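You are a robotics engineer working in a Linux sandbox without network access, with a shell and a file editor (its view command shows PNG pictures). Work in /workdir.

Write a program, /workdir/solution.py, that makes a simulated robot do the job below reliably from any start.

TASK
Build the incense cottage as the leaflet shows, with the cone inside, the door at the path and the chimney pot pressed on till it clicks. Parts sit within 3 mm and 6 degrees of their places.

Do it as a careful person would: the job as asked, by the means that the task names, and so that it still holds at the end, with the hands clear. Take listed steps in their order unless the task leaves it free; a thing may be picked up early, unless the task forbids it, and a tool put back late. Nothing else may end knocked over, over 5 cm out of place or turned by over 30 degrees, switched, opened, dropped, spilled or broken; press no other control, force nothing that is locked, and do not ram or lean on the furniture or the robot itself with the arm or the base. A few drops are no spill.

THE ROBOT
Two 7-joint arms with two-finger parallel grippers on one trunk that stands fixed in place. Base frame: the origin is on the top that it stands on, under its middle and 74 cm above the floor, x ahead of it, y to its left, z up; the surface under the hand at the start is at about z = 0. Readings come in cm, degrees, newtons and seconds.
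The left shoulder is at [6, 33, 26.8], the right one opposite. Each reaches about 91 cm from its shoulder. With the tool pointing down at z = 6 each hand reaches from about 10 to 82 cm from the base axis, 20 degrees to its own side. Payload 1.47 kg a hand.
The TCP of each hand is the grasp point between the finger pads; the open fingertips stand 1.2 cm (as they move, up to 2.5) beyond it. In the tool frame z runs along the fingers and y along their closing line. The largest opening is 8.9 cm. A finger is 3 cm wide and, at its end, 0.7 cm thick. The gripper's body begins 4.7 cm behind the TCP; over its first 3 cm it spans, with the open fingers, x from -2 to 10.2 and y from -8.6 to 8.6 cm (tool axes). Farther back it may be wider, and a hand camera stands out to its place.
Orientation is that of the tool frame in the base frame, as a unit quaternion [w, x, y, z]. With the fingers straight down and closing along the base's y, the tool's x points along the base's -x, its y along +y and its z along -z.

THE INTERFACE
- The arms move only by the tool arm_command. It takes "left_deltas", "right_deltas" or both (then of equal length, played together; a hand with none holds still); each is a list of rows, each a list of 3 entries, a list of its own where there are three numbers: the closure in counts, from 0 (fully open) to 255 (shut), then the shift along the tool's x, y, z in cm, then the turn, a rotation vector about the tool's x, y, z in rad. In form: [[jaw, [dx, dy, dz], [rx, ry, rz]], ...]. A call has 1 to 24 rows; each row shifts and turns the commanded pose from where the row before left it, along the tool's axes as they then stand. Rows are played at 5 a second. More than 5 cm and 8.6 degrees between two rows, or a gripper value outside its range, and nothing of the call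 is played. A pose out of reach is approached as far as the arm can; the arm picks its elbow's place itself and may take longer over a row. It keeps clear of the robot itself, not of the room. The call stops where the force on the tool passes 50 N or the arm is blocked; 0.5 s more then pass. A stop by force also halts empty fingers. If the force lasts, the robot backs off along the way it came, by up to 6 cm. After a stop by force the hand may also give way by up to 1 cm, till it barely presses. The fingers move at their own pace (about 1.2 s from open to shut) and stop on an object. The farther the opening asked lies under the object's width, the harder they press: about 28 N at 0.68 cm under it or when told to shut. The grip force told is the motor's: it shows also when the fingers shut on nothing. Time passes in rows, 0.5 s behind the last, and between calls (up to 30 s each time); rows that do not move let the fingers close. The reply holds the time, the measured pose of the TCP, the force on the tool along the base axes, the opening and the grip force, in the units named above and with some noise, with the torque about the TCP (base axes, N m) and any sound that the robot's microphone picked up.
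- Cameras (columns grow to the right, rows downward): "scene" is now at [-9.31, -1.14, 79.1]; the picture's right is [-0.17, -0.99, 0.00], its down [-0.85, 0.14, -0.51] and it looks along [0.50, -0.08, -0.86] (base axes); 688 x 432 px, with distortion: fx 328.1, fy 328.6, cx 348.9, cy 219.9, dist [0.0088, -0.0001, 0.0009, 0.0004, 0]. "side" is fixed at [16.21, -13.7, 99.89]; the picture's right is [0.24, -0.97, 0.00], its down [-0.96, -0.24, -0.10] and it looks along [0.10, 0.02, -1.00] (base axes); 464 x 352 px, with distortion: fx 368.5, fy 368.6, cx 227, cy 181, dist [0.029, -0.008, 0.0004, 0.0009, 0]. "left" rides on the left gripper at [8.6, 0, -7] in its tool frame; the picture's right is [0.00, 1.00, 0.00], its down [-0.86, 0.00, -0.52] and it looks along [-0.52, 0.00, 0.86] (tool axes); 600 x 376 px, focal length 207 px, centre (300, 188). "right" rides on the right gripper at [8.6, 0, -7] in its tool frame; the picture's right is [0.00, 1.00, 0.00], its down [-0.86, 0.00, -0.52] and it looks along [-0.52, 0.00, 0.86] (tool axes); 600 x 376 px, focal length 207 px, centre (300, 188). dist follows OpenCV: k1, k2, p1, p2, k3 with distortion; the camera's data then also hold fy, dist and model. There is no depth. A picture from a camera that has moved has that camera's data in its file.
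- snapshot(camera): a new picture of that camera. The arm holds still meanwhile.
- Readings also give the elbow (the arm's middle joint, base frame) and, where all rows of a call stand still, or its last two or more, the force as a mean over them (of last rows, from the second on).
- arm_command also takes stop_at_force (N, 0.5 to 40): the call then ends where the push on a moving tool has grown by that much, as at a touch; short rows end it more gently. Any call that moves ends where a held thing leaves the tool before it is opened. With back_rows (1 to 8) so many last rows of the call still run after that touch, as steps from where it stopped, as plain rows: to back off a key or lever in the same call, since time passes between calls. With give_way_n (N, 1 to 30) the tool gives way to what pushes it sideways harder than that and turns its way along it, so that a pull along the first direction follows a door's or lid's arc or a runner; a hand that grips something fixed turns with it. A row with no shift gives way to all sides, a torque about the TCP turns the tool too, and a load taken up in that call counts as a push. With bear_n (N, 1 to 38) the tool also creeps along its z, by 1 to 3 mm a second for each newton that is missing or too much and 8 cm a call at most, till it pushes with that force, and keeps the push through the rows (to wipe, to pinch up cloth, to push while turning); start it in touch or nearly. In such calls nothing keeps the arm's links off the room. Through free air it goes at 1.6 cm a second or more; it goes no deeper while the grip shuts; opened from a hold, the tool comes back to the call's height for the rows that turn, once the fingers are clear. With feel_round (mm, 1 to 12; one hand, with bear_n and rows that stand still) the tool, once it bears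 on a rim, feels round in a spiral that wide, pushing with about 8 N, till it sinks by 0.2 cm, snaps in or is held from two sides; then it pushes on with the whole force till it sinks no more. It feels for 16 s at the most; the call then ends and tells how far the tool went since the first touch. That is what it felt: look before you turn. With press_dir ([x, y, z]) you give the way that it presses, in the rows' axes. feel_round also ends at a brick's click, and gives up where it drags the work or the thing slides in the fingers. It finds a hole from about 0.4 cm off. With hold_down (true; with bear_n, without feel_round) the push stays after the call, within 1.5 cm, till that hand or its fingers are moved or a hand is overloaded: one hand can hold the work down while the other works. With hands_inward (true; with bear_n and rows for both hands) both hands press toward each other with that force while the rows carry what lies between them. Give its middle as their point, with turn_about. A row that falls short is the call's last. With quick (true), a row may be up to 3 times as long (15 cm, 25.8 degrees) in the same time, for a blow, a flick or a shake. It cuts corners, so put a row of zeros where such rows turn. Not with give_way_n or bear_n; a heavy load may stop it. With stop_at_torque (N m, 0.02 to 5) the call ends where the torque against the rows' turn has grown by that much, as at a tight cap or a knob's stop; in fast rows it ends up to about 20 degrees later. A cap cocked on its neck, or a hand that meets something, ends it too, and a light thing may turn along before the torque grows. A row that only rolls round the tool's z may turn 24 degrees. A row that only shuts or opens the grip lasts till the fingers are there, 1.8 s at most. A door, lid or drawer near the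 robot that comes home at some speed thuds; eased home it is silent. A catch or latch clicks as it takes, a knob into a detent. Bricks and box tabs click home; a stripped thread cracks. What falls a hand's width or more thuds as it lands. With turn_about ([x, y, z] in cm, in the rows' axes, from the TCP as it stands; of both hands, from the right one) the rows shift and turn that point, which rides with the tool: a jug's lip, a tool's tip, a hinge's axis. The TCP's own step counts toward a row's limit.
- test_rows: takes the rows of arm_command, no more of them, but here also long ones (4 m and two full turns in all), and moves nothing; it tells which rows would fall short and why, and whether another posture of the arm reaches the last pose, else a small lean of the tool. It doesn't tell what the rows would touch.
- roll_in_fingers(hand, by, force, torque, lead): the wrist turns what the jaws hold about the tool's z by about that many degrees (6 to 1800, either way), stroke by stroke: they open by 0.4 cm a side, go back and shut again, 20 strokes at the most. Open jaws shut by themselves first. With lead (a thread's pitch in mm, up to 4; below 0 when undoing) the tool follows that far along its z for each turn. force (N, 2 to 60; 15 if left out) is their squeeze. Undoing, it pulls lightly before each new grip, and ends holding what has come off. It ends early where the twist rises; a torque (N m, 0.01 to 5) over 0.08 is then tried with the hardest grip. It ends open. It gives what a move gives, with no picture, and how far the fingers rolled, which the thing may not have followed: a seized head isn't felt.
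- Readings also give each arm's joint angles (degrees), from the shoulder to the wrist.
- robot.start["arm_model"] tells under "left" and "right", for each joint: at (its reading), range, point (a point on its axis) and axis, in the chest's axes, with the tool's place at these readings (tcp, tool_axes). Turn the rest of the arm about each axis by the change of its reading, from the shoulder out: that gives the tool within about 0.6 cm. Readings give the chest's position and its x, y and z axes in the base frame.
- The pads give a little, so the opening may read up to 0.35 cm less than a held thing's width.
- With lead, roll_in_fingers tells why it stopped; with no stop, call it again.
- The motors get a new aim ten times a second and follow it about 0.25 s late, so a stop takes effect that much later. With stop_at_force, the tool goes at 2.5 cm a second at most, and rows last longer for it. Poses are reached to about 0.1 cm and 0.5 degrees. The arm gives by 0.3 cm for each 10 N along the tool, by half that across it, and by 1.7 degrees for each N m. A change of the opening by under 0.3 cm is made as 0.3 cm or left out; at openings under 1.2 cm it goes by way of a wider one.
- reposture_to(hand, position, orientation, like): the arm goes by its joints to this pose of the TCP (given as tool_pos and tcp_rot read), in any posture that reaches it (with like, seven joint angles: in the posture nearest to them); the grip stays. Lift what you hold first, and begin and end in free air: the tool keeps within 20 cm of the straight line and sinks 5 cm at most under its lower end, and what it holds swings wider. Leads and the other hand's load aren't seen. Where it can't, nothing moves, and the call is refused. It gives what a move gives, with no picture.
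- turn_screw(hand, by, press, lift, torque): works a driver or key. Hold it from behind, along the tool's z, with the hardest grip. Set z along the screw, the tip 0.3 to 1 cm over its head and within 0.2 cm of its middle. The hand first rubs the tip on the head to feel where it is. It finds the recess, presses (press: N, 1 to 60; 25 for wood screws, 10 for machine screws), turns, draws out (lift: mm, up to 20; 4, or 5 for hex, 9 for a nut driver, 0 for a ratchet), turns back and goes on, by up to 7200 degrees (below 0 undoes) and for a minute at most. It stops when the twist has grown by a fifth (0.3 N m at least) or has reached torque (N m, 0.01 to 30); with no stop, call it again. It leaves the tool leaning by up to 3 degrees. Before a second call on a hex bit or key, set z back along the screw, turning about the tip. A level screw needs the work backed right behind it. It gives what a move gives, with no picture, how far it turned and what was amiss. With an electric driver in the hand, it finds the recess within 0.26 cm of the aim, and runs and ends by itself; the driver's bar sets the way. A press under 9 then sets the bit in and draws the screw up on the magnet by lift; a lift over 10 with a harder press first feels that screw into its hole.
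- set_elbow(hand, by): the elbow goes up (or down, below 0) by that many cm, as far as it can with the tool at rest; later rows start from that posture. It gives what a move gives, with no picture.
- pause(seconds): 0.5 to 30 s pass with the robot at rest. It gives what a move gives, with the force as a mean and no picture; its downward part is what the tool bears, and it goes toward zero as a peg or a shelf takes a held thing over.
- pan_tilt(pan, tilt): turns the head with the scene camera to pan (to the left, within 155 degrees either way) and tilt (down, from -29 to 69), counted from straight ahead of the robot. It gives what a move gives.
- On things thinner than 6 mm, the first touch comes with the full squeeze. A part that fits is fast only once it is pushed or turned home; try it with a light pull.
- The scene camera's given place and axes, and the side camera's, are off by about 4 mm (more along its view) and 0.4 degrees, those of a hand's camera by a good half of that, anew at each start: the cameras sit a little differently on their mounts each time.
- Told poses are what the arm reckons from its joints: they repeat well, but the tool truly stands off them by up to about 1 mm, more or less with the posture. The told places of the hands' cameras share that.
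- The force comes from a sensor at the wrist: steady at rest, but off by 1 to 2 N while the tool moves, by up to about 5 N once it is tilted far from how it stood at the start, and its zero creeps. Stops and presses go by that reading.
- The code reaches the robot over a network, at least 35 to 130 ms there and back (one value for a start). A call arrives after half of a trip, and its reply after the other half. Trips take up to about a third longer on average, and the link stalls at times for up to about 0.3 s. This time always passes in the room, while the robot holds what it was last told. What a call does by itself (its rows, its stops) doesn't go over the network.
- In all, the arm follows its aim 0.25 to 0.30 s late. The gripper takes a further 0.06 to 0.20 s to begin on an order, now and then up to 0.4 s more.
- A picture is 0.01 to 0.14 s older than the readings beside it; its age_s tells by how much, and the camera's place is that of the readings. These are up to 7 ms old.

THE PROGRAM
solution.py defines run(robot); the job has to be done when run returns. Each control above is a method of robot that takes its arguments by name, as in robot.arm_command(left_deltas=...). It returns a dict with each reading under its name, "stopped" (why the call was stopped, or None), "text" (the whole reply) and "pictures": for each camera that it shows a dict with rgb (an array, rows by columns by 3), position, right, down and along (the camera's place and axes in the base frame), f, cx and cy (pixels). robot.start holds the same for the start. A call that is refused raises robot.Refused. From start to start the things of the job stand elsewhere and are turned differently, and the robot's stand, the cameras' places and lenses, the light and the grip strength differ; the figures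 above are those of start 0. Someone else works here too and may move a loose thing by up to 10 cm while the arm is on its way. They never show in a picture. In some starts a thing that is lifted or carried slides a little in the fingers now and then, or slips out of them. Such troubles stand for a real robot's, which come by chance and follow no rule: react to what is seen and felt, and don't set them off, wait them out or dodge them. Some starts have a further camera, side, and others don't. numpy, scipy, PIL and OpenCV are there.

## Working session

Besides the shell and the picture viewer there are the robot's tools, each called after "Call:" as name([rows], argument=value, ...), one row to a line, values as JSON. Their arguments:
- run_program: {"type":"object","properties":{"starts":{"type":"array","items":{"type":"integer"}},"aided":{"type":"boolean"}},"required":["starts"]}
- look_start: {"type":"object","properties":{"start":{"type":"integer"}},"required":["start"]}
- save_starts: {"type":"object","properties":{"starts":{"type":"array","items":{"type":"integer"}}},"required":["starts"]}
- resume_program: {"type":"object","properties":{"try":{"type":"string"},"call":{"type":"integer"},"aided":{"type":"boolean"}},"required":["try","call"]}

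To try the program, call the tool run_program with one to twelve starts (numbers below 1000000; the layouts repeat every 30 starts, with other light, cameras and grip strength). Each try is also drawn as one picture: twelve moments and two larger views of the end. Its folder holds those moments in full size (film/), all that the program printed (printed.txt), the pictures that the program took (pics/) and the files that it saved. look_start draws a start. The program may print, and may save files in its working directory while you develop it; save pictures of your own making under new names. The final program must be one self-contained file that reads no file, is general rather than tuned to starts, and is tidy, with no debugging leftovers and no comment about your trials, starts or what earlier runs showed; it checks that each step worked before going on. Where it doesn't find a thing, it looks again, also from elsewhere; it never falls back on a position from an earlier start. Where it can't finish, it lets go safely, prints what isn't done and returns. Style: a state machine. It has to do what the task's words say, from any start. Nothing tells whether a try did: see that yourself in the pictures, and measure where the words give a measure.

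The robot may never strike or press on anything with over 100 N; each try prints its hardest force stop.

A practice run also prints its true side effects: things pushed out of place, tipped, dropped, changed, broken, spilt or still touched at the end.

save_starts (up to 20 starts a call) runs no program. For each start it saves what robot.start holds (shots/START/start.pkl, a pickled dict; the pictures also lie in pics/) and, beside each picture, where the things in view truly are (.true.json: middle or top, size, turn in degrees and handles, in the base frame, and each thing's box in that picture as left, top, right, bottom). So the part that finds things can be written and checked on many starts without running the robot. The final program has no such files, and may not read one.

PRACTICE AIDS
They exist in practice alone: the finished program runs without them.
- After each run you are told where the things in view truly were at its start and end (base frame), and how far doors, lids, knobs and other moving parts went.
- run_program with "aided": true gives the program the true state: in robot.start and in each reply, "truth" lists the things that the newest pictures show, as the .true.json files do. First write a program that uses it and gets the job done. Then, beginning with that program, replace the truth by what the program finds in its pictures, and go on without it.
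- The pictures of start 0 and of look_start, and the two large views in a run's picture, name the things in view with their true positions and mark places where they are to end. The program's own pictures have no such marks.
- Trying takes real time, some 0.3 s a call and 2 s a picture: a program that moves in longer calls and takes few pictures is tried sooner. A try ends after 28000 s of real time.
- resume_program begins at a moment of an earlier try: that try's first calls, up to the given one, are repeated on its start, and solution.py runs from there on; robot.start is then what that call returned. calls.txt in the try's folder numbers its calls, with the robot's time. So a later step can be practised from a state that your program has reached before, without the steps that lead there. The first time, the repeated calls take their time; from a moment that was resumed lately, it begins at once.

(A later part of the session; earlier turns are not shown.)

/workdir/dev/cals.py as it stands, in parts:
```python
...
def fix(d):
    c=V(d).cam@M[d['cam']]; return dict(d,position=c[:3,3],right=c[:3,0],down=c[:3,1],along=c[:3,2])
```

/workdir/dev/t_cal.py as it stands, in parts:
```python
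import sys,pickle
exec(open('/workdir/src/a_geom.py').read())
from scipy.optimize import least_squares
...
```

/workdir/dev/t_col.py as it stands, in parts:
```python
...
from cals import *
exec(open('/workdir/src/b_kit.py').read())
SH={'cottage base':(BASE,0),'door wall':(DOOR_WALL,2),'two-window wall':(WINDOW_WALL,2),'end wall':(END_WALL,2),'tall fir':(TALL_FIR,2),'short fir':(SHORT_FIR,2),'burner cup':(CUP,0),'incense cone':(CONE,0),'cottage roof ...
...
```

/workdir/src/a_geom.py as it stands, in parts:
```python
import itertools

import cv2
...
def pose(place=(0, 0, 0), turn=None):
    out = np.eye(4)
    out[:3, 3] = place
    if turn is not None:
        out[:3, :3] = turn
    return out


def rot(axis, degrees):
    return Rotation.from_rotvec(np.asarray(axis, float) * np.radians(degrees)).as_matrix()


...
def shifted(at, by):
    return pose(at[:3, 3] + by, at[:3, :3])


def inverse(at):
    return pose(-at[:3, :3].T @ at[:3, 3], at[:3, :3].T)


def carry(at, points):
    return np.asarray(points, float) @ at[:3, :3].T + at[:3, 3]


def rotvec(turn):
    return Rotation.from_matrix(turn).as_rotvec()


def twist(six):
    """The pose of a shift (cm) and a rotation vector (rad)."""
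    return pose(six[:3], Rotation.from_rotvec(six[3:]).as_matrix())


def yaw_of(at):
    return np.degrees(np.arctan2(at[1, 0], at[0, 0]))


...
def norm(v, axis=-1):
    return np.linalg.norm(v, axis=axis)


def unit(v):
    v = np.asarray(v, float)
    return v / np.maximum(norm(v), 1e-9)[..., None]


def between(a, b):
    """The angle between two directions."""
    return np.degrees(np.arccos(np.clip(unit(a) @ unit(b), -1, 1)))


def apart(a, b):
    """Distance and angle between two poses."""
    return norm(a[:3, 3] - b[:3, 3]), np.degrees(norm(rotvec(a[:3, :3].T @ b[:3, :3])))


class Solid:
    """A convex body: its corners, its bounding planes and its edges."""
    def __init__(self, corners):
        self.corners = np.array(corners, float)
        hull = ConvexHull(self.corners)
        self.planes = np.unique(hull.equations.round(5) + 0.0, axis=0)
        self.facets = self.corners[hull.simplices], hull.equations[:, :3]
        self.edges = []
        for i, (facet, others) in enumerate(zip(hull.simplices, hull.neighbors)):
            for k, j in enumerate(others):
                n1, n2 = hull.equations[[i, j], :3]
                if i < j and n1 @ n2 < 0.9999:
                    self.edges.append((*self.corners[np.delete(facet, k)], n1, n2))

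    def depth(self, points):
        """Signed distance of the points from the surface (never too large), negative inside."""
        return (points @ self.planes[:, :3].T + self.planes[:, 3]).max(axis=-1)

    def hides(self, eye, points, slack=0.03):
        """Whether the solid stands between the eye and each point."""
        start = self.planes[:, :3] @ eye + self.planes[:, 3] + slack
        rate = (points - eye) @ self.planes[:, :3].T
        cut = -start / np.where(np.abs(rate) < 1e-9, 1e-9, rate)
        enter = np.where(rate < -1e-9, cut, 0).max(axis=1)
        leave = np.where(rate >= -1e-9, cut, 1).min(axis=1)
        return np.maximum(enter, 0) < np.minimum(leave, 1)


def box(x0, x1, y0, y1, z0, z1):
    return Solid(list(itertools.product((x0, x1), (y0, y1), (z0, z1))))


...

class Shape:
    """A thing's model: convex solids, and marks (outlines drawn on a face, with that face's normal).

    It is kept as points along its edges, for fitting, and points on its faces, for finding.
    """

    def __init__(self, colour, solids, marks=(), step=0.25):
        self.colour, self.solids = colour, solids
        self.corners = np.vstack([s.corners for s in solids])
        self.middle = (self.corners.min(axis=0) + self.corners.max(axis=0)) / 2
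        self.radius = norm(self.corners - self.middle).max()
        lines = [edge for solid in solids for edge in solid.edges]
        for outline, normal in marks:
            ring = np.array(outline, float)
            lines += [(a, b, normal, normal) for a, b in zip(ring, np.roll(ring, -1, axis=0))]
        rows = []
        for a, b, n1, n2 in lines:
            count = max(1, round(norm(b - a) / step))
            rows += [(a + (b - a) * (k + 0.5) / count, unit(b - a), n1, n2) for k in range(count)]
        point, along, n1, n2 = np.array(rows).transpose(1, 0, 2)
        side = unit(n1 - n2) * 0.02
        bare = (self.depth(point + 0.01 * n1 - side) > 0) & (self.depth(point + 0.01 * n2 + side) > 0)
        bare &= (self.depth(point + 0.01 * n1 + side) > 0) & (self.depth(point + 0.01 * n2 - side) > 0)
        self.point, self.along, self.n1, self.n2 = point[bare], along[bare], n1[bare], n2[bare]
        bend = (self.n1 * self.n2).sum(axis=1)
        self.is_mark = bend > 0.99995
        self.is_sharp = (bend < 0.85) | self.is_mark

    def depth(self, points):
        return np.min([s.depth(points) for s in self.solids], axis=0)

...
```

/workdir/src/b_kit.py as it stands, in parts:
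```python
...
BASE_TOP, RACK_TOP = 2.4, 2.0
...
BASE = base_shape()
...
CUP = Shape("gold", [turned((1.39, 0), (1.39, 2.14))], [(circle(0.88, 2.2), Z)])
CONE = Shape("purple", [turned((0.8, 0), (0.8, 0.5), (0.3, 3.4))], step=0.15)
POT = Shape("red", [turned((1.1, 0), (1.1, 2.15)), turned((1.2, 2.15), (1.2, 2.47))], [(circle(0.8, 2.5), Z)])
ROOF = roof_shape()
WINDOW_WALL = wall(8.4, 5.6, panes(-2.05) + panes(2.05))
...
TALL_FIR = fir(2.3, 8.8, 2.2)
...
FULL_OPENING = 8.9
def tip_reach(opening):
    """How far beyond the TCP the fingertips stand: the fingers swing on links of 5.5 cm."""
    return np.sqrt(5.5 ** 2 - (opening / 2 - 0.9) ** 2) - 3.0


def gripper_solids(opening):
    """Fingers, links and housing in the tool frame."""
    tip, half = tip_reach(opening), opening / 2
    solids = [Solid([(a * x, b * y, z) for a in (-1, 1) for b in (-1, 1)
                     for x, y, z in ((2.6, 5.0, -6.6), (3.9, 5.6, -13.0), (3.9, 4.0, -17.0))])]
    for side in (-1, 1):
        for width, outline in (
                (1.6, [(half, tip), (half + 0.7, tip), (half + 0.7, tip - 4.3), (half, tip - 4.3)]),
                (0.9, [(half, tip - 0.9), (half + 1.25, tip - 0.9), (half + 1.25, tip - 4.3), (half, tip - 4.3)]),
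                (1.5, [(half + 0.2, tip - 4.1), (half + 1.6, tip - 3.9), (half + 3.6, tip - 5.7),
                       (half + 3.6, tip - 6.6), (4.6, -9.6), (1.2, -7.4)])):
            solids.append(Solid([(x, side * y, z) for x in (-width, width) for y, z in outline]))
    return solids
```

View /workdir/view/a.png

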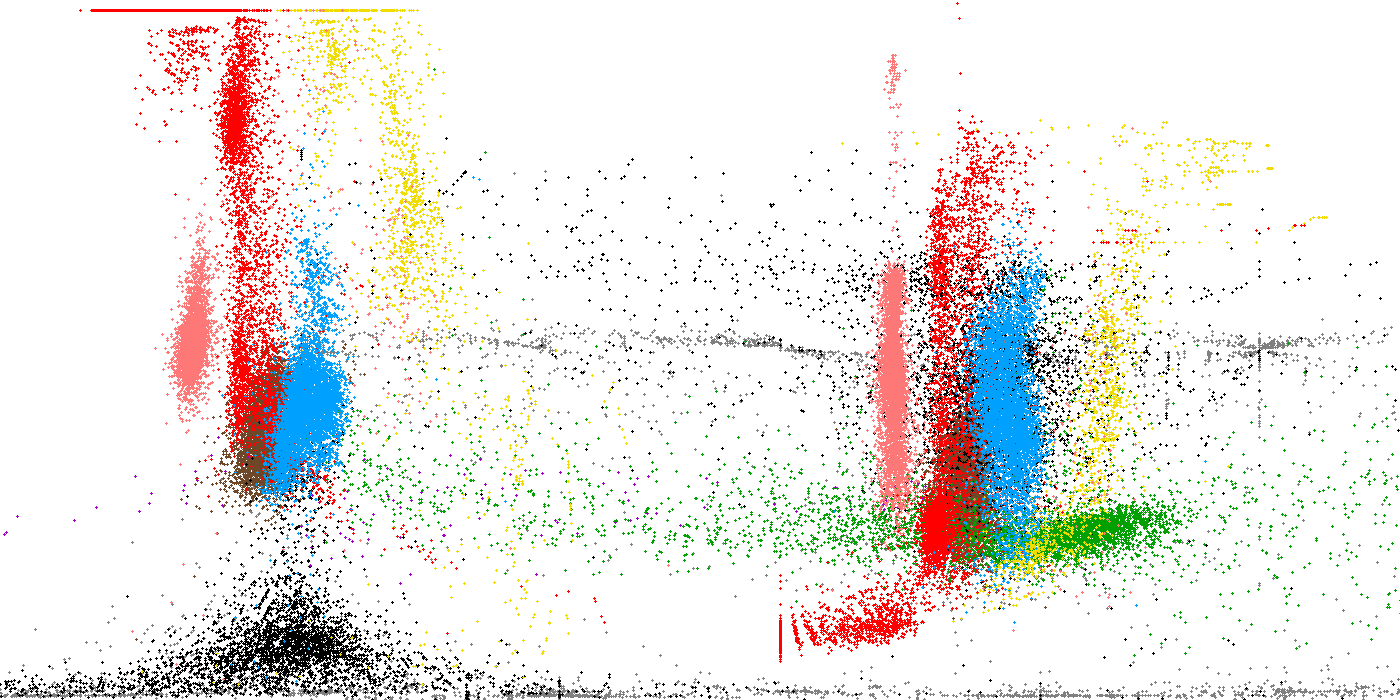

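```bash
cd /workdir && python3 - <<'E'
import re
s=open('src/a_geom.py').read()
s=s.replace('''        self.is_sharp = (bend < 0.85) | self.is_mark
''','''        self.is_sharp = (bend < 0.85) | self.is_mark
        self.skin = np.vstack([self.point[~self.is_mark]] + [s.scatter(2 * step) for s in solids])
        self.skin = self.skin[self.depth(self.skin) > -0.01]
''')
s=s.replace('''        self.facets = self.corners[hull.simplices], hull.equations[:, :3]
''','''        self.facets = self.corners[hull.simplices]
''')
s=s.replace('''    def hides(self, eye, points, slack=0.03):''','''    def scatter(self, step):
        """Points strewn over the surface, about a step apart."""
        a, b, c = self.facets.transpose(1, 0, 2)
        area = norm(np.cross(b - a, c - a)) / 2
        random = np.random.default_rng(0)
        picks = random.choice(len(area), int(area.sum() / step ** 2) + 1, p=area / area.sum())
        return (self.facets[picks] * random.dirichlet((1, 1, 1), len(picks))[..., None]).sum(axis=1)

    def hides(self, eye, points, slack=0.03):''')
s=s.replace("import itertools\n","import functools\nimport itertools\n")
s=s.replace('''class Shape:
''','''def thin_out(points, count):
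    return points[np.linspace(0, len(points) - 1, min(count, len(points))).astype(int)]


class Shape:
''')
open('src/a_geom.py','w').write(s)
s=open('src/b_kit.py').read()
s=s.replace('POT = Shape("red"','POT = Shape("orange"')
i=s.index('def gripper_solids')
s=s[:i]+'''@functools.lru_cache(maxsize=None)
def hand_shape(millimetres, camera):
    """Fingers, links and housing in the tool frame, with or without the camera on its bracket."""
    tip, half = tip_reach(millimetres / 10), millimetres / 20
    solids = [Solid([(a * x, b * y, z) for a in (-1, 1) for b in (-1, 1)
                     for x, y, z in ((2.7, 5.2, -6.3), (3.9, 5.6, -13.0), (4.3, 4.3, -29.0))])]
    for side in (-1, 1):
        for width, outline in (
                (1.55, [(half, tip), (half + 0.7, tip), (half + 0.7, tip - 4.3), (half, tip - 4.3)]),
                (0.9, [(half, tip - 0.9), (half + 1.25, tip - 0.9), (half + 1.25, tip - 4.3), (half, tip - 4.3)]),
                (1.5, [(half + 0.2, tip - 4.1), (half + 1.6, tip - 3.9), (half + 3.6, tip - 5.7),
                       (half + 3.9, tip - 6.6), (5.2, -9.6), (1.2, -7.4)])):
            solids.append(Solid([(x, side * y, z) for x in (-width, width) for y, z in outline]))
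    if camera:
        solids += [box(7.0, 10.8, -2.2, 2.2, -10.0, -6.0), box(3.0, 9.0, -1.0, 1.0, -14.0, -8.0),
                   box(-6.5, -3.5, -1.5, 1.5, -14.0, -9.0)]
    return Shape(None, solids, step=0.5)


def hand(opening, camera=True):
    return hand_shape(int(round(np.clip(opening, 0, FULL_OPENING) * 10)), camera)
'''
open('src/b_kit.py','w').write(s)
E
cat > src/c_vision.py <<'E'


# -------------------------------------------------------------------- seeing

# Each colour is a choice of ranges: hue, saturation, and brightness relative to the base's grey.
COLOURS = {
    "pale": [((-999, 999), (-1, 0.17), (0.42, 9))],
    "tan": [((25.5, 38), (0.28, 0.72), (0.3, 9))],
    "gold": [((27, 58), (0.56, 2), (0.15, 9))],
    "purple": [((250, 315), (0.2, 0.8), (0.15, 9))],
    "green": [((85, 146), (0.15, 0.6), (0.15, 9))],
    "red": [((2, 17), (0.36, 0.8), (0.22, 9))],
    "orange": [((-5, 26), (0.63, 2), (-1, 9)), ((12, 28), (0.44, 2), (1.0, 9))],
}


class Camera:
    """What has been learnt of a hand camera: how it sits on its mount, and how it sees the base's grey."""

    def __init__(self):
        self.correction = np.zeros(6)
        self.grey = np.array([152.0, 150.0, 143.0])
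        self.calibrated = False


class Picture:
    """A hand camera's picture, with the pose and opening of the hand that took it."""

    def __init__(self, data, camera, tool, opening):
        self.camera, self.tool, self.opening = camera, tool, opening
        self.rgb = cv2.GaussianBlur(np.asarray(data["rgb"], np.float32), (0, 0), 0.6)
        u, _, vt = np.linalg.svd(np.column_stack([data["right"], data["down"], data["along"]]))
        self.told = pose(data["position"], u @ vt)
        self.focal = np.array([data["f"], data.get("fy", data["f"])])
        self.centre = np.array([data["cx"], data["cy"]]) - 0.5
        self.size = np.array(self.rgb.shape[1::-1])
        self.refresh()

    def refresh(self):
        """Take over the camera's present calibration."""
        self.eye = self.told @ twist(self.camera.correction)
        self.maps = {}
        margin = 3 if self.camera.calibrated else 15
        self.covered = cv2.dilate(self.silhouette(hand(self.opening, False), self.tool), np.ones((margin, margin)))

    def pixels(self, in_camera):
        return in_camera[..., :2] / np.maximum(in_camera[..., 2:], 0.2) * self.focal + self.centre

    def project(self, points):
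        return self.pixels(carry(inverse(self.eye), points))

    def silhouette(self, shape, at):
        mask = np.zeros(self.rgb.shape[:2], np.uint8)
        for solid in shape.solids:
            corners = np.clip(self.project(carry(at, solid.corners)), -2e4, 2e4)
            cv2.fillConvexPoly(mask, cv2.convexHull(np.int32(np.round(corners * 8))), 1, shift=3)
        return mask

    def at(self, image, pixels):
        index = np.clip(np.rint(pixels), 0, self.size - 1).astype(np.int32)
        return image[index[..., 1], index[..., 0]]

    def shows(self, pixels):
        """Whether these pixels lie in the picture and are not covered by the hand."""
        return ((pixels > 2) & (pixels < self.size - 3)).all(axis=-1) & (self.at(self.covered, pixels) == 0)

    def colour(self, name):
        """For each pixel, how well it has this colour: 0 to 1."""
        if name not in self.maps:
            hsv = cv2.cvtColor(np.float32(self.rgb / self.camera.grey / 2), cv2.COLOR_RGB2HSV)
            values = (hsv[..., 0] + 30) % 360 - 30, hsv[..., 1], 2 * hsv[..., 2]
            self.maps[name] = np.max([
                np.min([np.clip(0.5 + np.minimum(v - low, high - v) / soft, 0, 1)
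                        for v, (low, high), soft in zip(values, ranges, (4, 0.1, 0.15))], axis=0)
                for ranges in COLOURS[name]], axis=0).astype(np.float32)
        return self.maps[name]

    def outline(self, shape, at, others=()):
        """The shape's edge points that can be seen: their indices, pixels, and normals in the picture.

        A normal points out of the shape where the edge is part of its silhouette, which is also told.
        """
        eye, turn = self.eye[:3, 3], at[:3, :3]
        points = carry(at, shape.point)
        view = (eye - points) @ turn
        front1, front2 = (shape.n1 * view).sum(axis=1) > 0, (shape.n2 * view).sum(axis=1) > 0
        rim = front1 != front2
        steep = (shape.n1 * unit(view)).sum(axis=1) > 0.25
        wanted = rim | (front1 & shape.is_sharp & (steep | ~shape.is_mark))
        index = np.flatnonzero(wanted & self.shows(self.project(points)) & (points[:, 2] > -0.3))
        for other, other_at in [(shape, at), *others]:
            index = index[~other.hides(other_at, eye, points[index])]
        pixels = self.project(points[index])
        normals = unit(self.project(points[index] + 0.01 * shape.along[index] @ turn.T) - pixels)[:, ::-1] * (1, -1)
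        outward = self.project(points[index] + 0.01 * (shape.n1 + shape.n2)[index] @ turn.T) - pixels
        normals *= np.where((normals * outward).sum(axis=1) < 0, -1, 1)[:, None]
        return index, pixels, normals, rim[index]

    def edges(self, pixels, normals, rim, colour, reach):
        """Seek an edge along each normal; gives its offset in pixels and its strength."""
        if not len(pixels):
            return np.zeros(0), np.zeros(0)
        steps = np.arange(-reach - 1, reach + 1.01, 0.5)
        line = pixels[:, None] + steps[:, None] * normals[:, None]
        aside = (normals[:, ::-1] * (1, -1))[:, None]

        def across(image):
            return sum(cv2.remap(image, np.float32(line + k * aside), None, cv2.INTER_CUBIC,
                                 borderMode=cv2.BORDER_REPLICATE) for k in (-1, 0, 1)) / 3

        rgb, own = across(self.rgb), across(self.colour(colour))
        rise = norm(rgb[:, 2:] - rgb[:, :-2])
        rise = np.hypot(rise, 25 * rim[:, None] * np.maximum(own[:, :-2] - own[:, 2:], 0))
        before, here, after = rise[:, :-2], rise[:, 1:-1], rise[:, 2:]
        peaks = np.where((here > before) & (here >= after) & self.shows(line[:, 2:-2]), here, 0)
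        best = (np.sqrt(peaks) * np.exp(-0.5 * (steps[2:-2] / reach) ** 2)).argmax(axis=1)
        a, b, c, strength = (v[np.arange(len(best)), best] for v in (before, here, after, peaks))
        return steps[2:-2][best] + np.clip(0.25 * (a - c) / np.minimum(a - 2 * b + c, -1e-6), -0.3, 0.3), strength


EDGE_STRENGTH = 5.0
NEAR, WIDE = (2.5, 1.5, 1.5), (7, 4.5, 2.5, 1.5, 1.5)


def adjust(scene, sigma, reaches):
    """Find the numbers for which models' edges lie best on the pictures' edges.

    scene(numbers) lists (picture, its eye, shape, its pose, the things that may hide it).
    The numbers are expected near zero, within sigma. Gives them and their covariance.
    """
    sigma = np.asarray(sigma, float)
    numbers, prior = np.zeros(len(sigma)), np.diag(sigma ** -2)
    weight_sum = prior
    for reach in reaches:
        matches = []
        for picture, eye, shape, at, others in scene(numbers):
            picture.eye = eye
            index, pixels, normals, rim = picture.outline(shape, at, others)
            offset, strength = picture.edges(pixels, normals, rim, shape.colour, reach)
            good = strength > EDGE_STRENGTH
            matches.append((shape.point[index[good]], (pixels + offset[:, None] * normals)[good], normals[good],
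                            np.minimum(strength[good] / 15, 1)))

        def misses(trial):
            return np.concatenate([((picture.pixels(carry(inverse(eye) @ at, points)) - found) * normals).sum(axis=1)
                                   for (picture, eye, _, at, _), (points, found, normals, _)
                                   in zip(scene(trial), matches)])

        miss, trust = misses(numbers), np.concatenate([m[3] for m in matches])
        slope = np.column_stack([(misses(numbers + step) - miss) / 1e-4 for step in 1e-4 * np.eye(len(sigma))])
        step = np.zeros(len(sigma))
        for scale in reach * np.array([2, 1, 0.7, 0.5, 0.4, 0.4]):
            weighted = slope.T * trust / (1 + ((miss + slope @ step) / scale) ** 2) ** 2
            weight_sum = weighted @ slope + prior
            step = -np.linalg.solve(weight_sum, weighted @ miss + prior @ numbers)
        numbers = numbers + step
    return numbers, np.linalg.inv(weight_sum)


def nudged(at, pivot, axes, numbers):
    """A pose shifted along and turned about the given axes, at a pivot."""
    frame = pose(pivot, axes)
    return frame @ twist(numbers) @ inverse(frame) @ at


# How far a pose may be off: shifts in cm, then turns in rad.
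STANDING = (1.0, 1.0, 0.04, 1e-4, 1e-4, 0.2)
ANYHOW = (1.0, 1.0, 1.0, 0.3, 0.3, 0.3)


def fit(pictures, shape, at, others=(), sigma=STANDING, reaches=WIDE):
    """The pose near the given one that fits the pictures best."""
    pivot = carry(at, shape.middle)

    def scene(numbers):
        moved = nudged(at, pivot, None, numbers)
        return [(picture, picture.eye, shape, moved, others) for picture in pictures]

    return nudged(at, pivot, None, adjust(scene, sigma, reaches)[0])


def evidence(pictures, shape, at, others=(), marks_only=False):
    """How well the pictures bear out a pose, 0 to 1: edges where it has them, and its colour within."""
    on_edge, coloured = [], []
    for picture in pictures:
        index, pixels, normals, rim = picture.outline(shape, at, others)
        offset, strength = picture.edges(pixels, normals, rim, shape.colour, 2.0)
        hit = (np.abs(offset) < 1.0) & (strength > EDGE_STRENGTH)
        on_edge.append(hit[shape.is_mark[index]] if marks_only else hit[rim | shape.is_mark[index]])
        points = carry(at, shape.middle + 0.9 * (thin_out(shape.skin, 200) - shape.middle))
        pixels = picture.project(points)
        seen = picture.shows(pixels)
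        for other, other_at in others:
            seen &= ~other.hides(other_at, picture.eye[:3, 3], points)
        coloured.append(picture.at(picture.colour(shape.colour), pixels[seen]))
    on_edge, coloured = np.concatenate(on_edge), np.concatenate(coloured)
    if len(on_edge) < 10 or len(coloured) < 10:
        return 0.0
    return float(on_edge.mean() * min(1.0, coloured.mean() / 0.7))


def calibrate(camera, pictures, base, others):
    """Find how the camera sits on its mount from pictures of the base; gives the base's pose."""
    def placed(numbers):
        return nudged(base, base[:3, 3], None, [*numbers[6:9], 0, 0, numbers[9]])

    def scene(numbers):
        correction = twist(camera.correction + numbers[:6])
        return [(picture, picture.told @ correction, BASE, placed(numbers), others) for picture in pictures]

    numbers, _ = adjust(scene, [0.3] * 3 + [0.005] * 3 + [1, 1, 0.03, 0.1], (9, 6, 4, 2.5, 1.5, 1.5))
    base = placed(numbers)
    camera.correction = camera.correction + numbers[:6]
    camera.calibrated = True
    plain = carry(base, [(x, y, BASE_TOP) for x in np.arange(3, 9.5, 0.5) for y in (-6, -5, -4, -1, 0, 1, 2, 6)])
    greys = []
    for picture in pictures:
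        picture.refresh()
        pixels = picture.project(plain)
        greys.append(picture.at(picture.rgb, pixels[picture.shows(pixels)]))
    if sum(map(len, greys)):
        camera.grey = np.median(np.vstack(greys), axis=0)
    return base


def search(pictures, shape, rests, area, count=5):
    """Likely poses of a shape, the best first. It lies in one of the rests (poses at x = y = 0), within an area.

    A pose scores by the shape's colour on its faces, and by the want of it just outside its outline.
    """
    gap = float(np.clip(shape.radius * 0.07, 0.25, 0.7))
    (x0, x1), (y0, y1) = area
    grid = np.array([(x, y, 0) for x in np.arange(x0, x1, 1.6 * gap) for y in np.arange(y0, y1, 1.6 * gap)])
    inner = shape.middle + 0.85 * (thin_out(shape.skin, 40) - shape.middle)
    border = thin_out(np.flatnonzero(~shape.is_mark), 110)
    maps = [picture.colour(shape.colour) for picture in pictures]
    grown = [cv2.dilate(image, np.ones((7, 7))) for image in maps]

    def mean_colour(images, points_in, weights_in=None):
        total, seen_count = 0, 0
        for k, (picture, image) in enumerate(zip(pictures, images)):
            pixels = picture.project(points_in[k] if weights_in else points_in)
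            seen = picture.shows(pixels) * (weights_in[k] if weights_in else 1)
            total = total + (picture.at(image, pixels) * seen).sum(axis=-1)
            seen_count = seen_count + seen.sum(axis=-1)
        return total / np.maximum(seen_count, 1), seen_count

    found, likely = [], {}
    for rest in rests:
        middle = carry(rest, shape.middle)
        height = round(middle[2], 1)
        if height not in likely:
            likely[height] = grid[mean_colour(grown, grid[:, None] + height * Z)[0] > 0.55]
        shifts = likely[height] - middle * (1, 1, 0)
        inside, seen_count = mean_colour(maps, shifts[:, None] + carry(rest, inner))
        keep = (inside > 0.45) & (seen_count > 0.8 * len(inner))
        shifts, inside = shifts[keep], inside[keep]
        if not len(shifts):
            continue
        points = shifts[:, None] + carry(rest, shape.point[border])
        n1, n2, along = (v[border] @ rest[:3, :3].T for v in (shape.n1, shape.n2, shape.along))
        beyond, rims = [], []
        for picture in pictures:
            view = picture.eye[:3, 3] - points
            out = unit(np.cross(along, view))
            beyond.append(points + 1.3 * gap * out * np.sign((out * (n1 + n2)).sum(axis=-1, keepdims=True)))
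            rims.append(((n1 * view).sum(axis=-1) > 0) != ((n2 * view).sum(axis=-1) > 0))
        score = inside - 0.8 * mean_colour(maps, beyond, rims)[0]
        found += [(score[k], shifted(rest, shifts[k])) for k in np.argsort(-score)[:30]]
    best = []
    for _, at in sorted(found, key=lambda entry: -entry[0]):
        if all(norm(carry(at, shape.middle) - carry(other, shape.middle)) > 0.3 * shape.radius + 0.6
               or apart(at, other)[1] > 40 for other in best):
            best.append(at)
            if len(best) == count:
                break
    return best
E
cat > src/d_motion.py <<'E'


# -------------------------------------------------------------------- moving

DOWN = np.diag([-1.0, 1.0, -1.0])
STILL = [0.0, 0.0, 0.0]
WRIST = 24.7


def pointing_down(yaw):
    return rot(Z, yaw) @ DOWN


def yaw_and_lean(at):
    """Split a tool's orientation into a yaw and, after it, a lean about a level axis (a rotation vector)."""
    axis = np.cross(-Z, at[:3, 2])
    lean = unit(axis) * np.radians(between(-Z, at[:3, 2]))
    return yaw_of(Rotation.from_rotvec(-lean).as_matrix() @ at[:3, :3] @ DOWN), lean


def blend(a, b, share):
    turn = Rotation.from_rotvec(share * rotvec(a[:3, :3].T @ b[:3, :3])).as_matrix()
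    return pose(a[:3, 3] + share * (b[:3, 3] - a[:3, 3]), a[:3, :3] @ turn)


def at_height(at, z):
    return shifted(at, (z - at[2, 3]) * Z)


class Link:
    """The robot, and its latest readings."""

    def __init__(self, robot):
        self.robot, self.readings = robot, robot.start

    def call(self, control, **arguments):
        self.readings = getattr(self.robot, control)(**arguments)
        return self.readings


class Arm:
    """One arm with its hand and camera. aim is the pose that it was last told."""

    def __init__(self, link, name):
        self.link, self.name = link, name
        self.side = 1 if name == "left" else -1
        self.shoulder = np.array([6.0, 33.0 * self.side, 26.8])
        self.camera = Camera()
        self.aim = self.tool
        self.jaw = 0
        self.settled = False

    def reading(self, what):
        return self.link.readings[f"{self.name}_{what}"]

    @property
    def tool(self):
        w, x, y, z = self.reading("tcp_rot")
        return pose(self.reading("tool_pos"), Rotation.from_quat([x, y, z, w]).as_matrix())

    @property
    def opening(self):
        return self.reading("opening")

    def rows(self, start, poses, step, turn):
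        """Rows that lead from start through the poses, none longer than step and turn."""
        rows = []
        for goal in poses:
            distance, angle = apart(start, goal)
            count = max(1, int(np.ceil(max(distance / step, angle / turn) - 1e-6)))
            way = [blend(start, goal, k / count) for k in range(count + 1)]
            for a, b in zip(way, way[1:]):
                move = inverse(a) @ b
                rows.append([self.jaw, move[:3, 3].tolist(), rotvec(move[:3, :3]).tolist()])
            start = goal
        return rows

    def play(self, rows, **options):
        return self.link.call("arm_command", **{self.name + "_deltas": rows}, **options)

    def follow(self, poses, step=3.0, turn=8.0, settle=False, **options):
        """Move through the poses. Gives why the move was stopped, or None."""
        rows = self.rows(self.aim, poses, step, turn) + [[self.jaw, STILL, STILL]] * (2 if settle else 0)
        for first in range(0, len(rows), 24):
            stopped = self.play(rows[first:first + 24], **options)["stopped"]
            if stopped:
                self.aim, self.settled = self.tool, False
                return stopped
        self.aim, self.settled = poses[-1], settle
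        distance, angle = apart(self.aim, self.tool)
        if settle and distance < 0.4 and angle < 2:
            self.aim = blend(self.aim, self.tool, 0.6)
        return None

    def set_opening(self, opening):
        self.jaw = int(np.clip(round(255 * (1 - opening / FULL_OPENING)), 0, 255))
        self.play([[self.jaw, STILL, STILL]])

    def look(self):
        if not self.settled:
            self.link.call("pause", seconds=0.5)
            self.settled = True
        data = self.link.robot.snapshot(camera=self.name)["pictures"][self.name]
        return Picture(data, self.camera, self.tool, self.opening)

    def polar(self, at):
        """A tool pose seen from the shoulder: bearing, radius and height of the wrist, roll, and lean.

        Roll is the tool's yaw less the bearing; the last joint allows it from about 0 to 360.
        """
        yaw, lean = yaw_and_lean(at)
        wrist = at[:3, 3] - WRIST * at[:3, 2] - self.shoulder
        bearing = np.degrees(np.arctan2(wrist[1], wrist[0]))
        return np.array([bearing, norm(wrist[:2]), at[2, 3], (yaw - bearing) % 360, *lean])

    def arc(self, start, goal, from_here=True):
        """Poses from start to goal that swing round the shoulder and keep the last joint within its range."""
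        a, b = self.polar(start), self.polar(goal)
        if from_here:
            a[3] -= 360 * round((a[3] - 180 - self.side * self.reading("joint angles")[6]) / 360)
        turn = abs(b[0] + b[3] - a[0] - a[3]) + np.degrees(norm(b[4:] - a[4:]))
        count = int(max(apart(start, goal)[0] / 2.7, turn / 7.5)) + 1
        poses = []
        for k in range(1, count + 1):
            bearing, radius, z, roll, *lean = a + (b - a) * k / count
            axes = Rotation.from_rotvec(lean).as_matrix() @ pointing_down(bearing + roll)
            poses.append(at_height(pose(self.shoulder + radius * rot(Z, bearing)[:, 0] + WRIST * axes[:, 2], axes), z))
        return poses

    def strain(self, at):
        """A cost for how near a pose is to the end of the arm's reach or of the last joint's range."""
        stretch = norm(at[:3, 3] - WRIST * at[:3, 2] - self.shoulder)
        off_middle = abs(self.polar(at)[3] - (185 if self.side > 0 else 170))
        return (max(0, stretch - 64) ** 2 + max(0, 28 - stretch) ** 2) / 12 + max(0, off_middle - 125) ** 2 / 150

    def reaches(self, poses):
        """Whether the arm can follow these poses from where it is."""
        rows = self.rows(self.aim, poses, 100, 100)
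        try:
            return "fall short" not in self.link.robot.test_rows(**{self.name + "_deltas": rows})["text"]
        except self.link.robot.Refused:
            return False
E
python3 - <<'E'
import time
t=time.time()
exec(''.join(open(f'/workdir/src/{n}.py').read() for n in('a_geom','b_kit','c_vision','d_motion')))
print(time.time()-t); t=time.time(); h=hand(3); print(len(h.skin),time.time()-t,[len(s.point) for s in (BASE,CUP,CONE,POT,ROOF,WINDOW_WALL,TALL_FIR)])
E
```

```text
0.6680526733398438
2262 0.020709514617919922 [700, 288, 624, 336, 726, 532, 314]
```

```bash
cd /workdir && ls -la . src dev && cat src/a_geom.py
```

```text
.:
total 72
drwxr-xr-x  9 agent agent  4096 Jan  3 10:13 .
drwxr-xr-x 22 root  root   4096 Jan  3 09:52 ..
drwxr-xr-x  2 agent agent  4096 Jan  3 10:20 dev
drwxr-xr-x  2 agent agent  4096 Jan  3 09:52 pics
drwxr-xr-x  8 agent agent  4096 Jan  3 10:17 runs
drwxr-xr-x 32 agent agent  4096 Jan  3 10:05 shots
-rw-r--r--  1 agent agent  3550 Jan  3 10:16 solution.py
drwxr-xr-x  2 agent agent  4096 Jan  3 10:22 src
drwxr-xr-x  3 agent agent  4096 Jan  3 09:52 start0
-rw-r--r--  1 agent agent   657 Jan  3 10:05 tab.py
-rw-r--r--  1 agent agent 27561 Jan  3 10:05 tab.txt
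drwxr-xr-x  2 agent agent  4096 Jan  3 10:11 view

dev:
total 40
drwxr-xr-x 2 agent agent 4096 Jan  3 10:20 .
drwxr-xr-x 9 agent agent 4096 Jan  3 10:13 ..
-rw-r--r-- 1 agent agent  355 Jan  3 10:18 cals.py
-rw-r--r-- 1 agent agent 2430 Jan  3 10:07 explib.py
-rw-r--r-- 1 agent agent  670 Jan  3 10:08 mont.py
-rw-r--r-- 1 agent agent 1025 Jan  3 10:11 rect.py
-rw-r--r-- 1 agent agent 4753 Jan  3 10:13 t_cal.py
-rw-r--r-- 1 agent agent 3223 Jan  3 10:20 t_col.py
-rw-r--r-- 1 agent agent 2923 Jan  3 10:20 t_over.py

src:
total 48
drwxr-xr-x 2 agent agent  4096 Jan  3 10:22 .
drwxr-xr-x 9 agent agent  4096 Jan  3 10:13 ..
-rw-r--r-- 1 agent agent  6349 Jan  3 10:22 a_geom.py
-rw-r--r-- 1 agent agent  4313 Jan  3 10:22 b_kit.py
-rw-r--r-- 1 agent agent 13684 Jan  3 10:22 c_vision.py
-rw-r--r-- 1 agent agent  5764 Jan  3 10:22 d_motion.py
import functools
import itertools

import cv2
import numpy as np
from scipy.spatial import ConvexHull
from scipy.spatial.transform import Rotation

# ------------------------------------------------------------------ geometry
# Lengths are in cm, angles in degrees; a pose is a 4 x 4 matrix.

X, Y, Z = np.eye(3)


def pose(place=(0, 0, 0), turn=None):
    out = np.eye(4)
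    out[:3, 3] = place
    if turn is not None:
        out[:3, :3] = turn
    return out


def rot(axis, degrees):
    return Rotation.from_rotvec(np.asarray(axis, float) * np.radians(degrees)).as_matrix()


def flat(x, y, z, yaw):
    return pose((x, y, z), rot(Z, yaw))


def shifted(at, by):
    return pose(at[:3, 3] + by, at[:3, :3])


def inverse(at):
    return pose(-at[:3, :3].T @ at[:3, 3], at[:3, :3].T)


def carry(at, points):
    return np.asarray(points, float) @ at[:3, :3].T + at[:3, 3]


def rotvec(turn):
    return Rotation.from_matrix(turn).as_rotvec()


def twist(six):
    """The pose of a shift (cm) and a rotation vector (rad)."""
    return pose(six[:3], Rotation.from_rotvec(six[3:]).as_matrix())


def yaw_of(at):
    return np.degrees(np.arctan2(at[1, 0], at[0, 0]))


def wrap(angle, period=360.0):
    return (angle + period / 2) % period - period / 2


def norm(v, axis=-1):
    return np.linalg.norm(v, axis=axis)


def unit(v):
    v = np.asarray(v, float)
    return v / np.maximum(norm(v), 1e-9)[..., None]


def between(a, b):
    """The angle between two directions."""
    return np.degrees(np.arccos(np.clip(unit(a) @ unit(b), -1, 1)))


def apart(a, b):
    """Distance and angle between two poses."""
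    return norm(a[:3, 3] - b[:3, 3]), np.degrees(norm(rotvec(a[:3, :3].T @ b[:3, :3])))


class Solid:
    """A convex body: its corners, its bounding planes and its edges."""

    def __init__(self, corners):
        self.corners = np.array(corners, float)
        hull = ConvexHull(self.corners)
        self.planes = np.unique(hull.equations.round(5) + 0.0, axis=0)
        self.facets = self.corners[hull.simplices]
        self.edges = []
        for i, (facet, others) in enumerate(zip(hull.simplices, hull.neighbors)):
            for k, j in enumerate(others):
                n1, n2 = hull.equations[[i, j], :3]
                if i < j and n1 @ n2 < 0.9999:
                    self.edges.append((*self.corners[np.delete(facet, k)], n1, n2))

    def depth(self, points):
        """Signed distance of the points from the surface (never too large), negative inside."""
        return (points @ self.planes[:, :3].T + self.planes[:, 3]).max(axis=-1)

    def scatter(self, step):
        """Points strewn over the surface, about a step apart."""
        a, b, c = self.facets.transpose(1, 0, 2)
        area = norm(np.cross(b - a, c - a)) / 2
        random = np.random.default_rng(0)
        picks = random.choice(len(area), int(area.sum() / step ** 2) + 1, p=area / area.sum())
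        return (self.facets[picks] * random.dirichlet((1, 1, 1), len(picks))[..., None]).sum(axis=1)

    def hides(self, eye, points, slack=0.03):
        """Whether the solid stands between the eye and each point."""
        start = self.planes[:, :3] @ eye + self.planes[:, 3] + slack
        rate = (points - eye) @ self.planes[:, :3].T
        cut = -start / np.where(np.abs(rate) < 1e-9, 1e-9, rate)
        enter = np.where(rate < -1e-9, cut, 0).max(axis=1)
        leave = np.where(rate >= -1e-9, cut, 1).min(axis=1)
        return np.maximum(enter, 0) < np.minimum(leave, 1)


def box(x0, x1, y0, y1, z0, z1):
    return Solid(list(itertools.product((x0, x1), (y0, y1), (z0, z1))))


def plate(outline, thickness):
    """A convex outline in x and z, thick along y."""
    return Solid([(x, y, z) for x, z in outline for y in (-thickness / 2, thickness / 2)])


def circle(radius, z, x=0.0, y=0.0, sides=24):
    angles = np.arange(sides) * 2 * np.pi / sides
    return [(x + radius * np.cos(a), y + radius * np.sin(a), z) for a in angles]


def turned(*profile):
    """A round body from (radius, z) pairs."""
    return Solid([p for radius, z in profile for p in circle(radius, z)])


def oblong(x, y, length, width, z):
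    return [(x + a * length / 2, y + b * width / 2, z) for a, b in ((-1, -1), (1, -1), (1, 1), (-1, 1))]


def thin_out(points, count):
    return points[np.linspace(0, len(points) - 1, min(count, len(points))).astype(int)]


class Shape:
    """A thing's model: convex solids, and marks (outlines drawn on a face, with that face's normal).

    It is kept as points along its edges, for fitting, and points on its faces, for finding.
    """

    def __init__(self, colour, solids, marks=(), step=0.25):
        self.colour, self.solids = colour, solids
        self.corners = np.vstack([s.corners for s in solids])
        self.middle = (self.corners.min(axis=0) + self.corners.max(axis=0)) / 2
        self.radius = norm(self.corners - self.middle).max()
        lines = [edge for solid in solids for edge in solid.edges]
        for outline, normal in marks:
            ring = np.array(outline, float)
            lines += [(a, b, normal, normal) for a, b in zip(ring, np.roll(ring, -1, axis=0))]
        rows = []
        for a, b, n1, n2 in lines:
            count = max(1, round(norm(b - a) / step))
            rows += [(a + (b - a) * (k + 0.5) / count, unit(b - a), n1, n2) for k in range(count)]
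        point, along, n1, n2 = np.array(rows).transpose(1, 0, 2)
        side = unit(n1 - n2) * 0.02
        bare = (self.depth(point + 0.01 * n1 - side) > 0) & (self.depth(point + 0.01 * n2 + side) > 0)
        bare &= (self.depth(point + 0.01 * n1 + side) > 0) & (self.depth(point + 0.01 * n2 - side) > 0)
        self.point, self.along, self.n1, self.n2 = point[bare], along[bare], n1[bare], n2[bare]
        bend = (self.n1 * self.n2).sum(axis=1)
        self.is_mark = bend > 0.99995
        self.is_sharp = (bend < 0.85) | self.is_mark
        self.skin = np.vstack([self.point[~self.is_mark]] + [s.scatter(2 * step) for s in solids])
        self.skin = self.skin[self.depth(self.skin) > -0.01]

    def depth(self, points):
        return np.min([s.depth(points) for s in self.solids], axis=0)

    def hides(self, at, eye, points):
        back = inverse(at)
        eye, points = carry(back, eye), carry(back, points)
        return np.any([s.hides(eye, points) for s in self.solids], axis=0)
```

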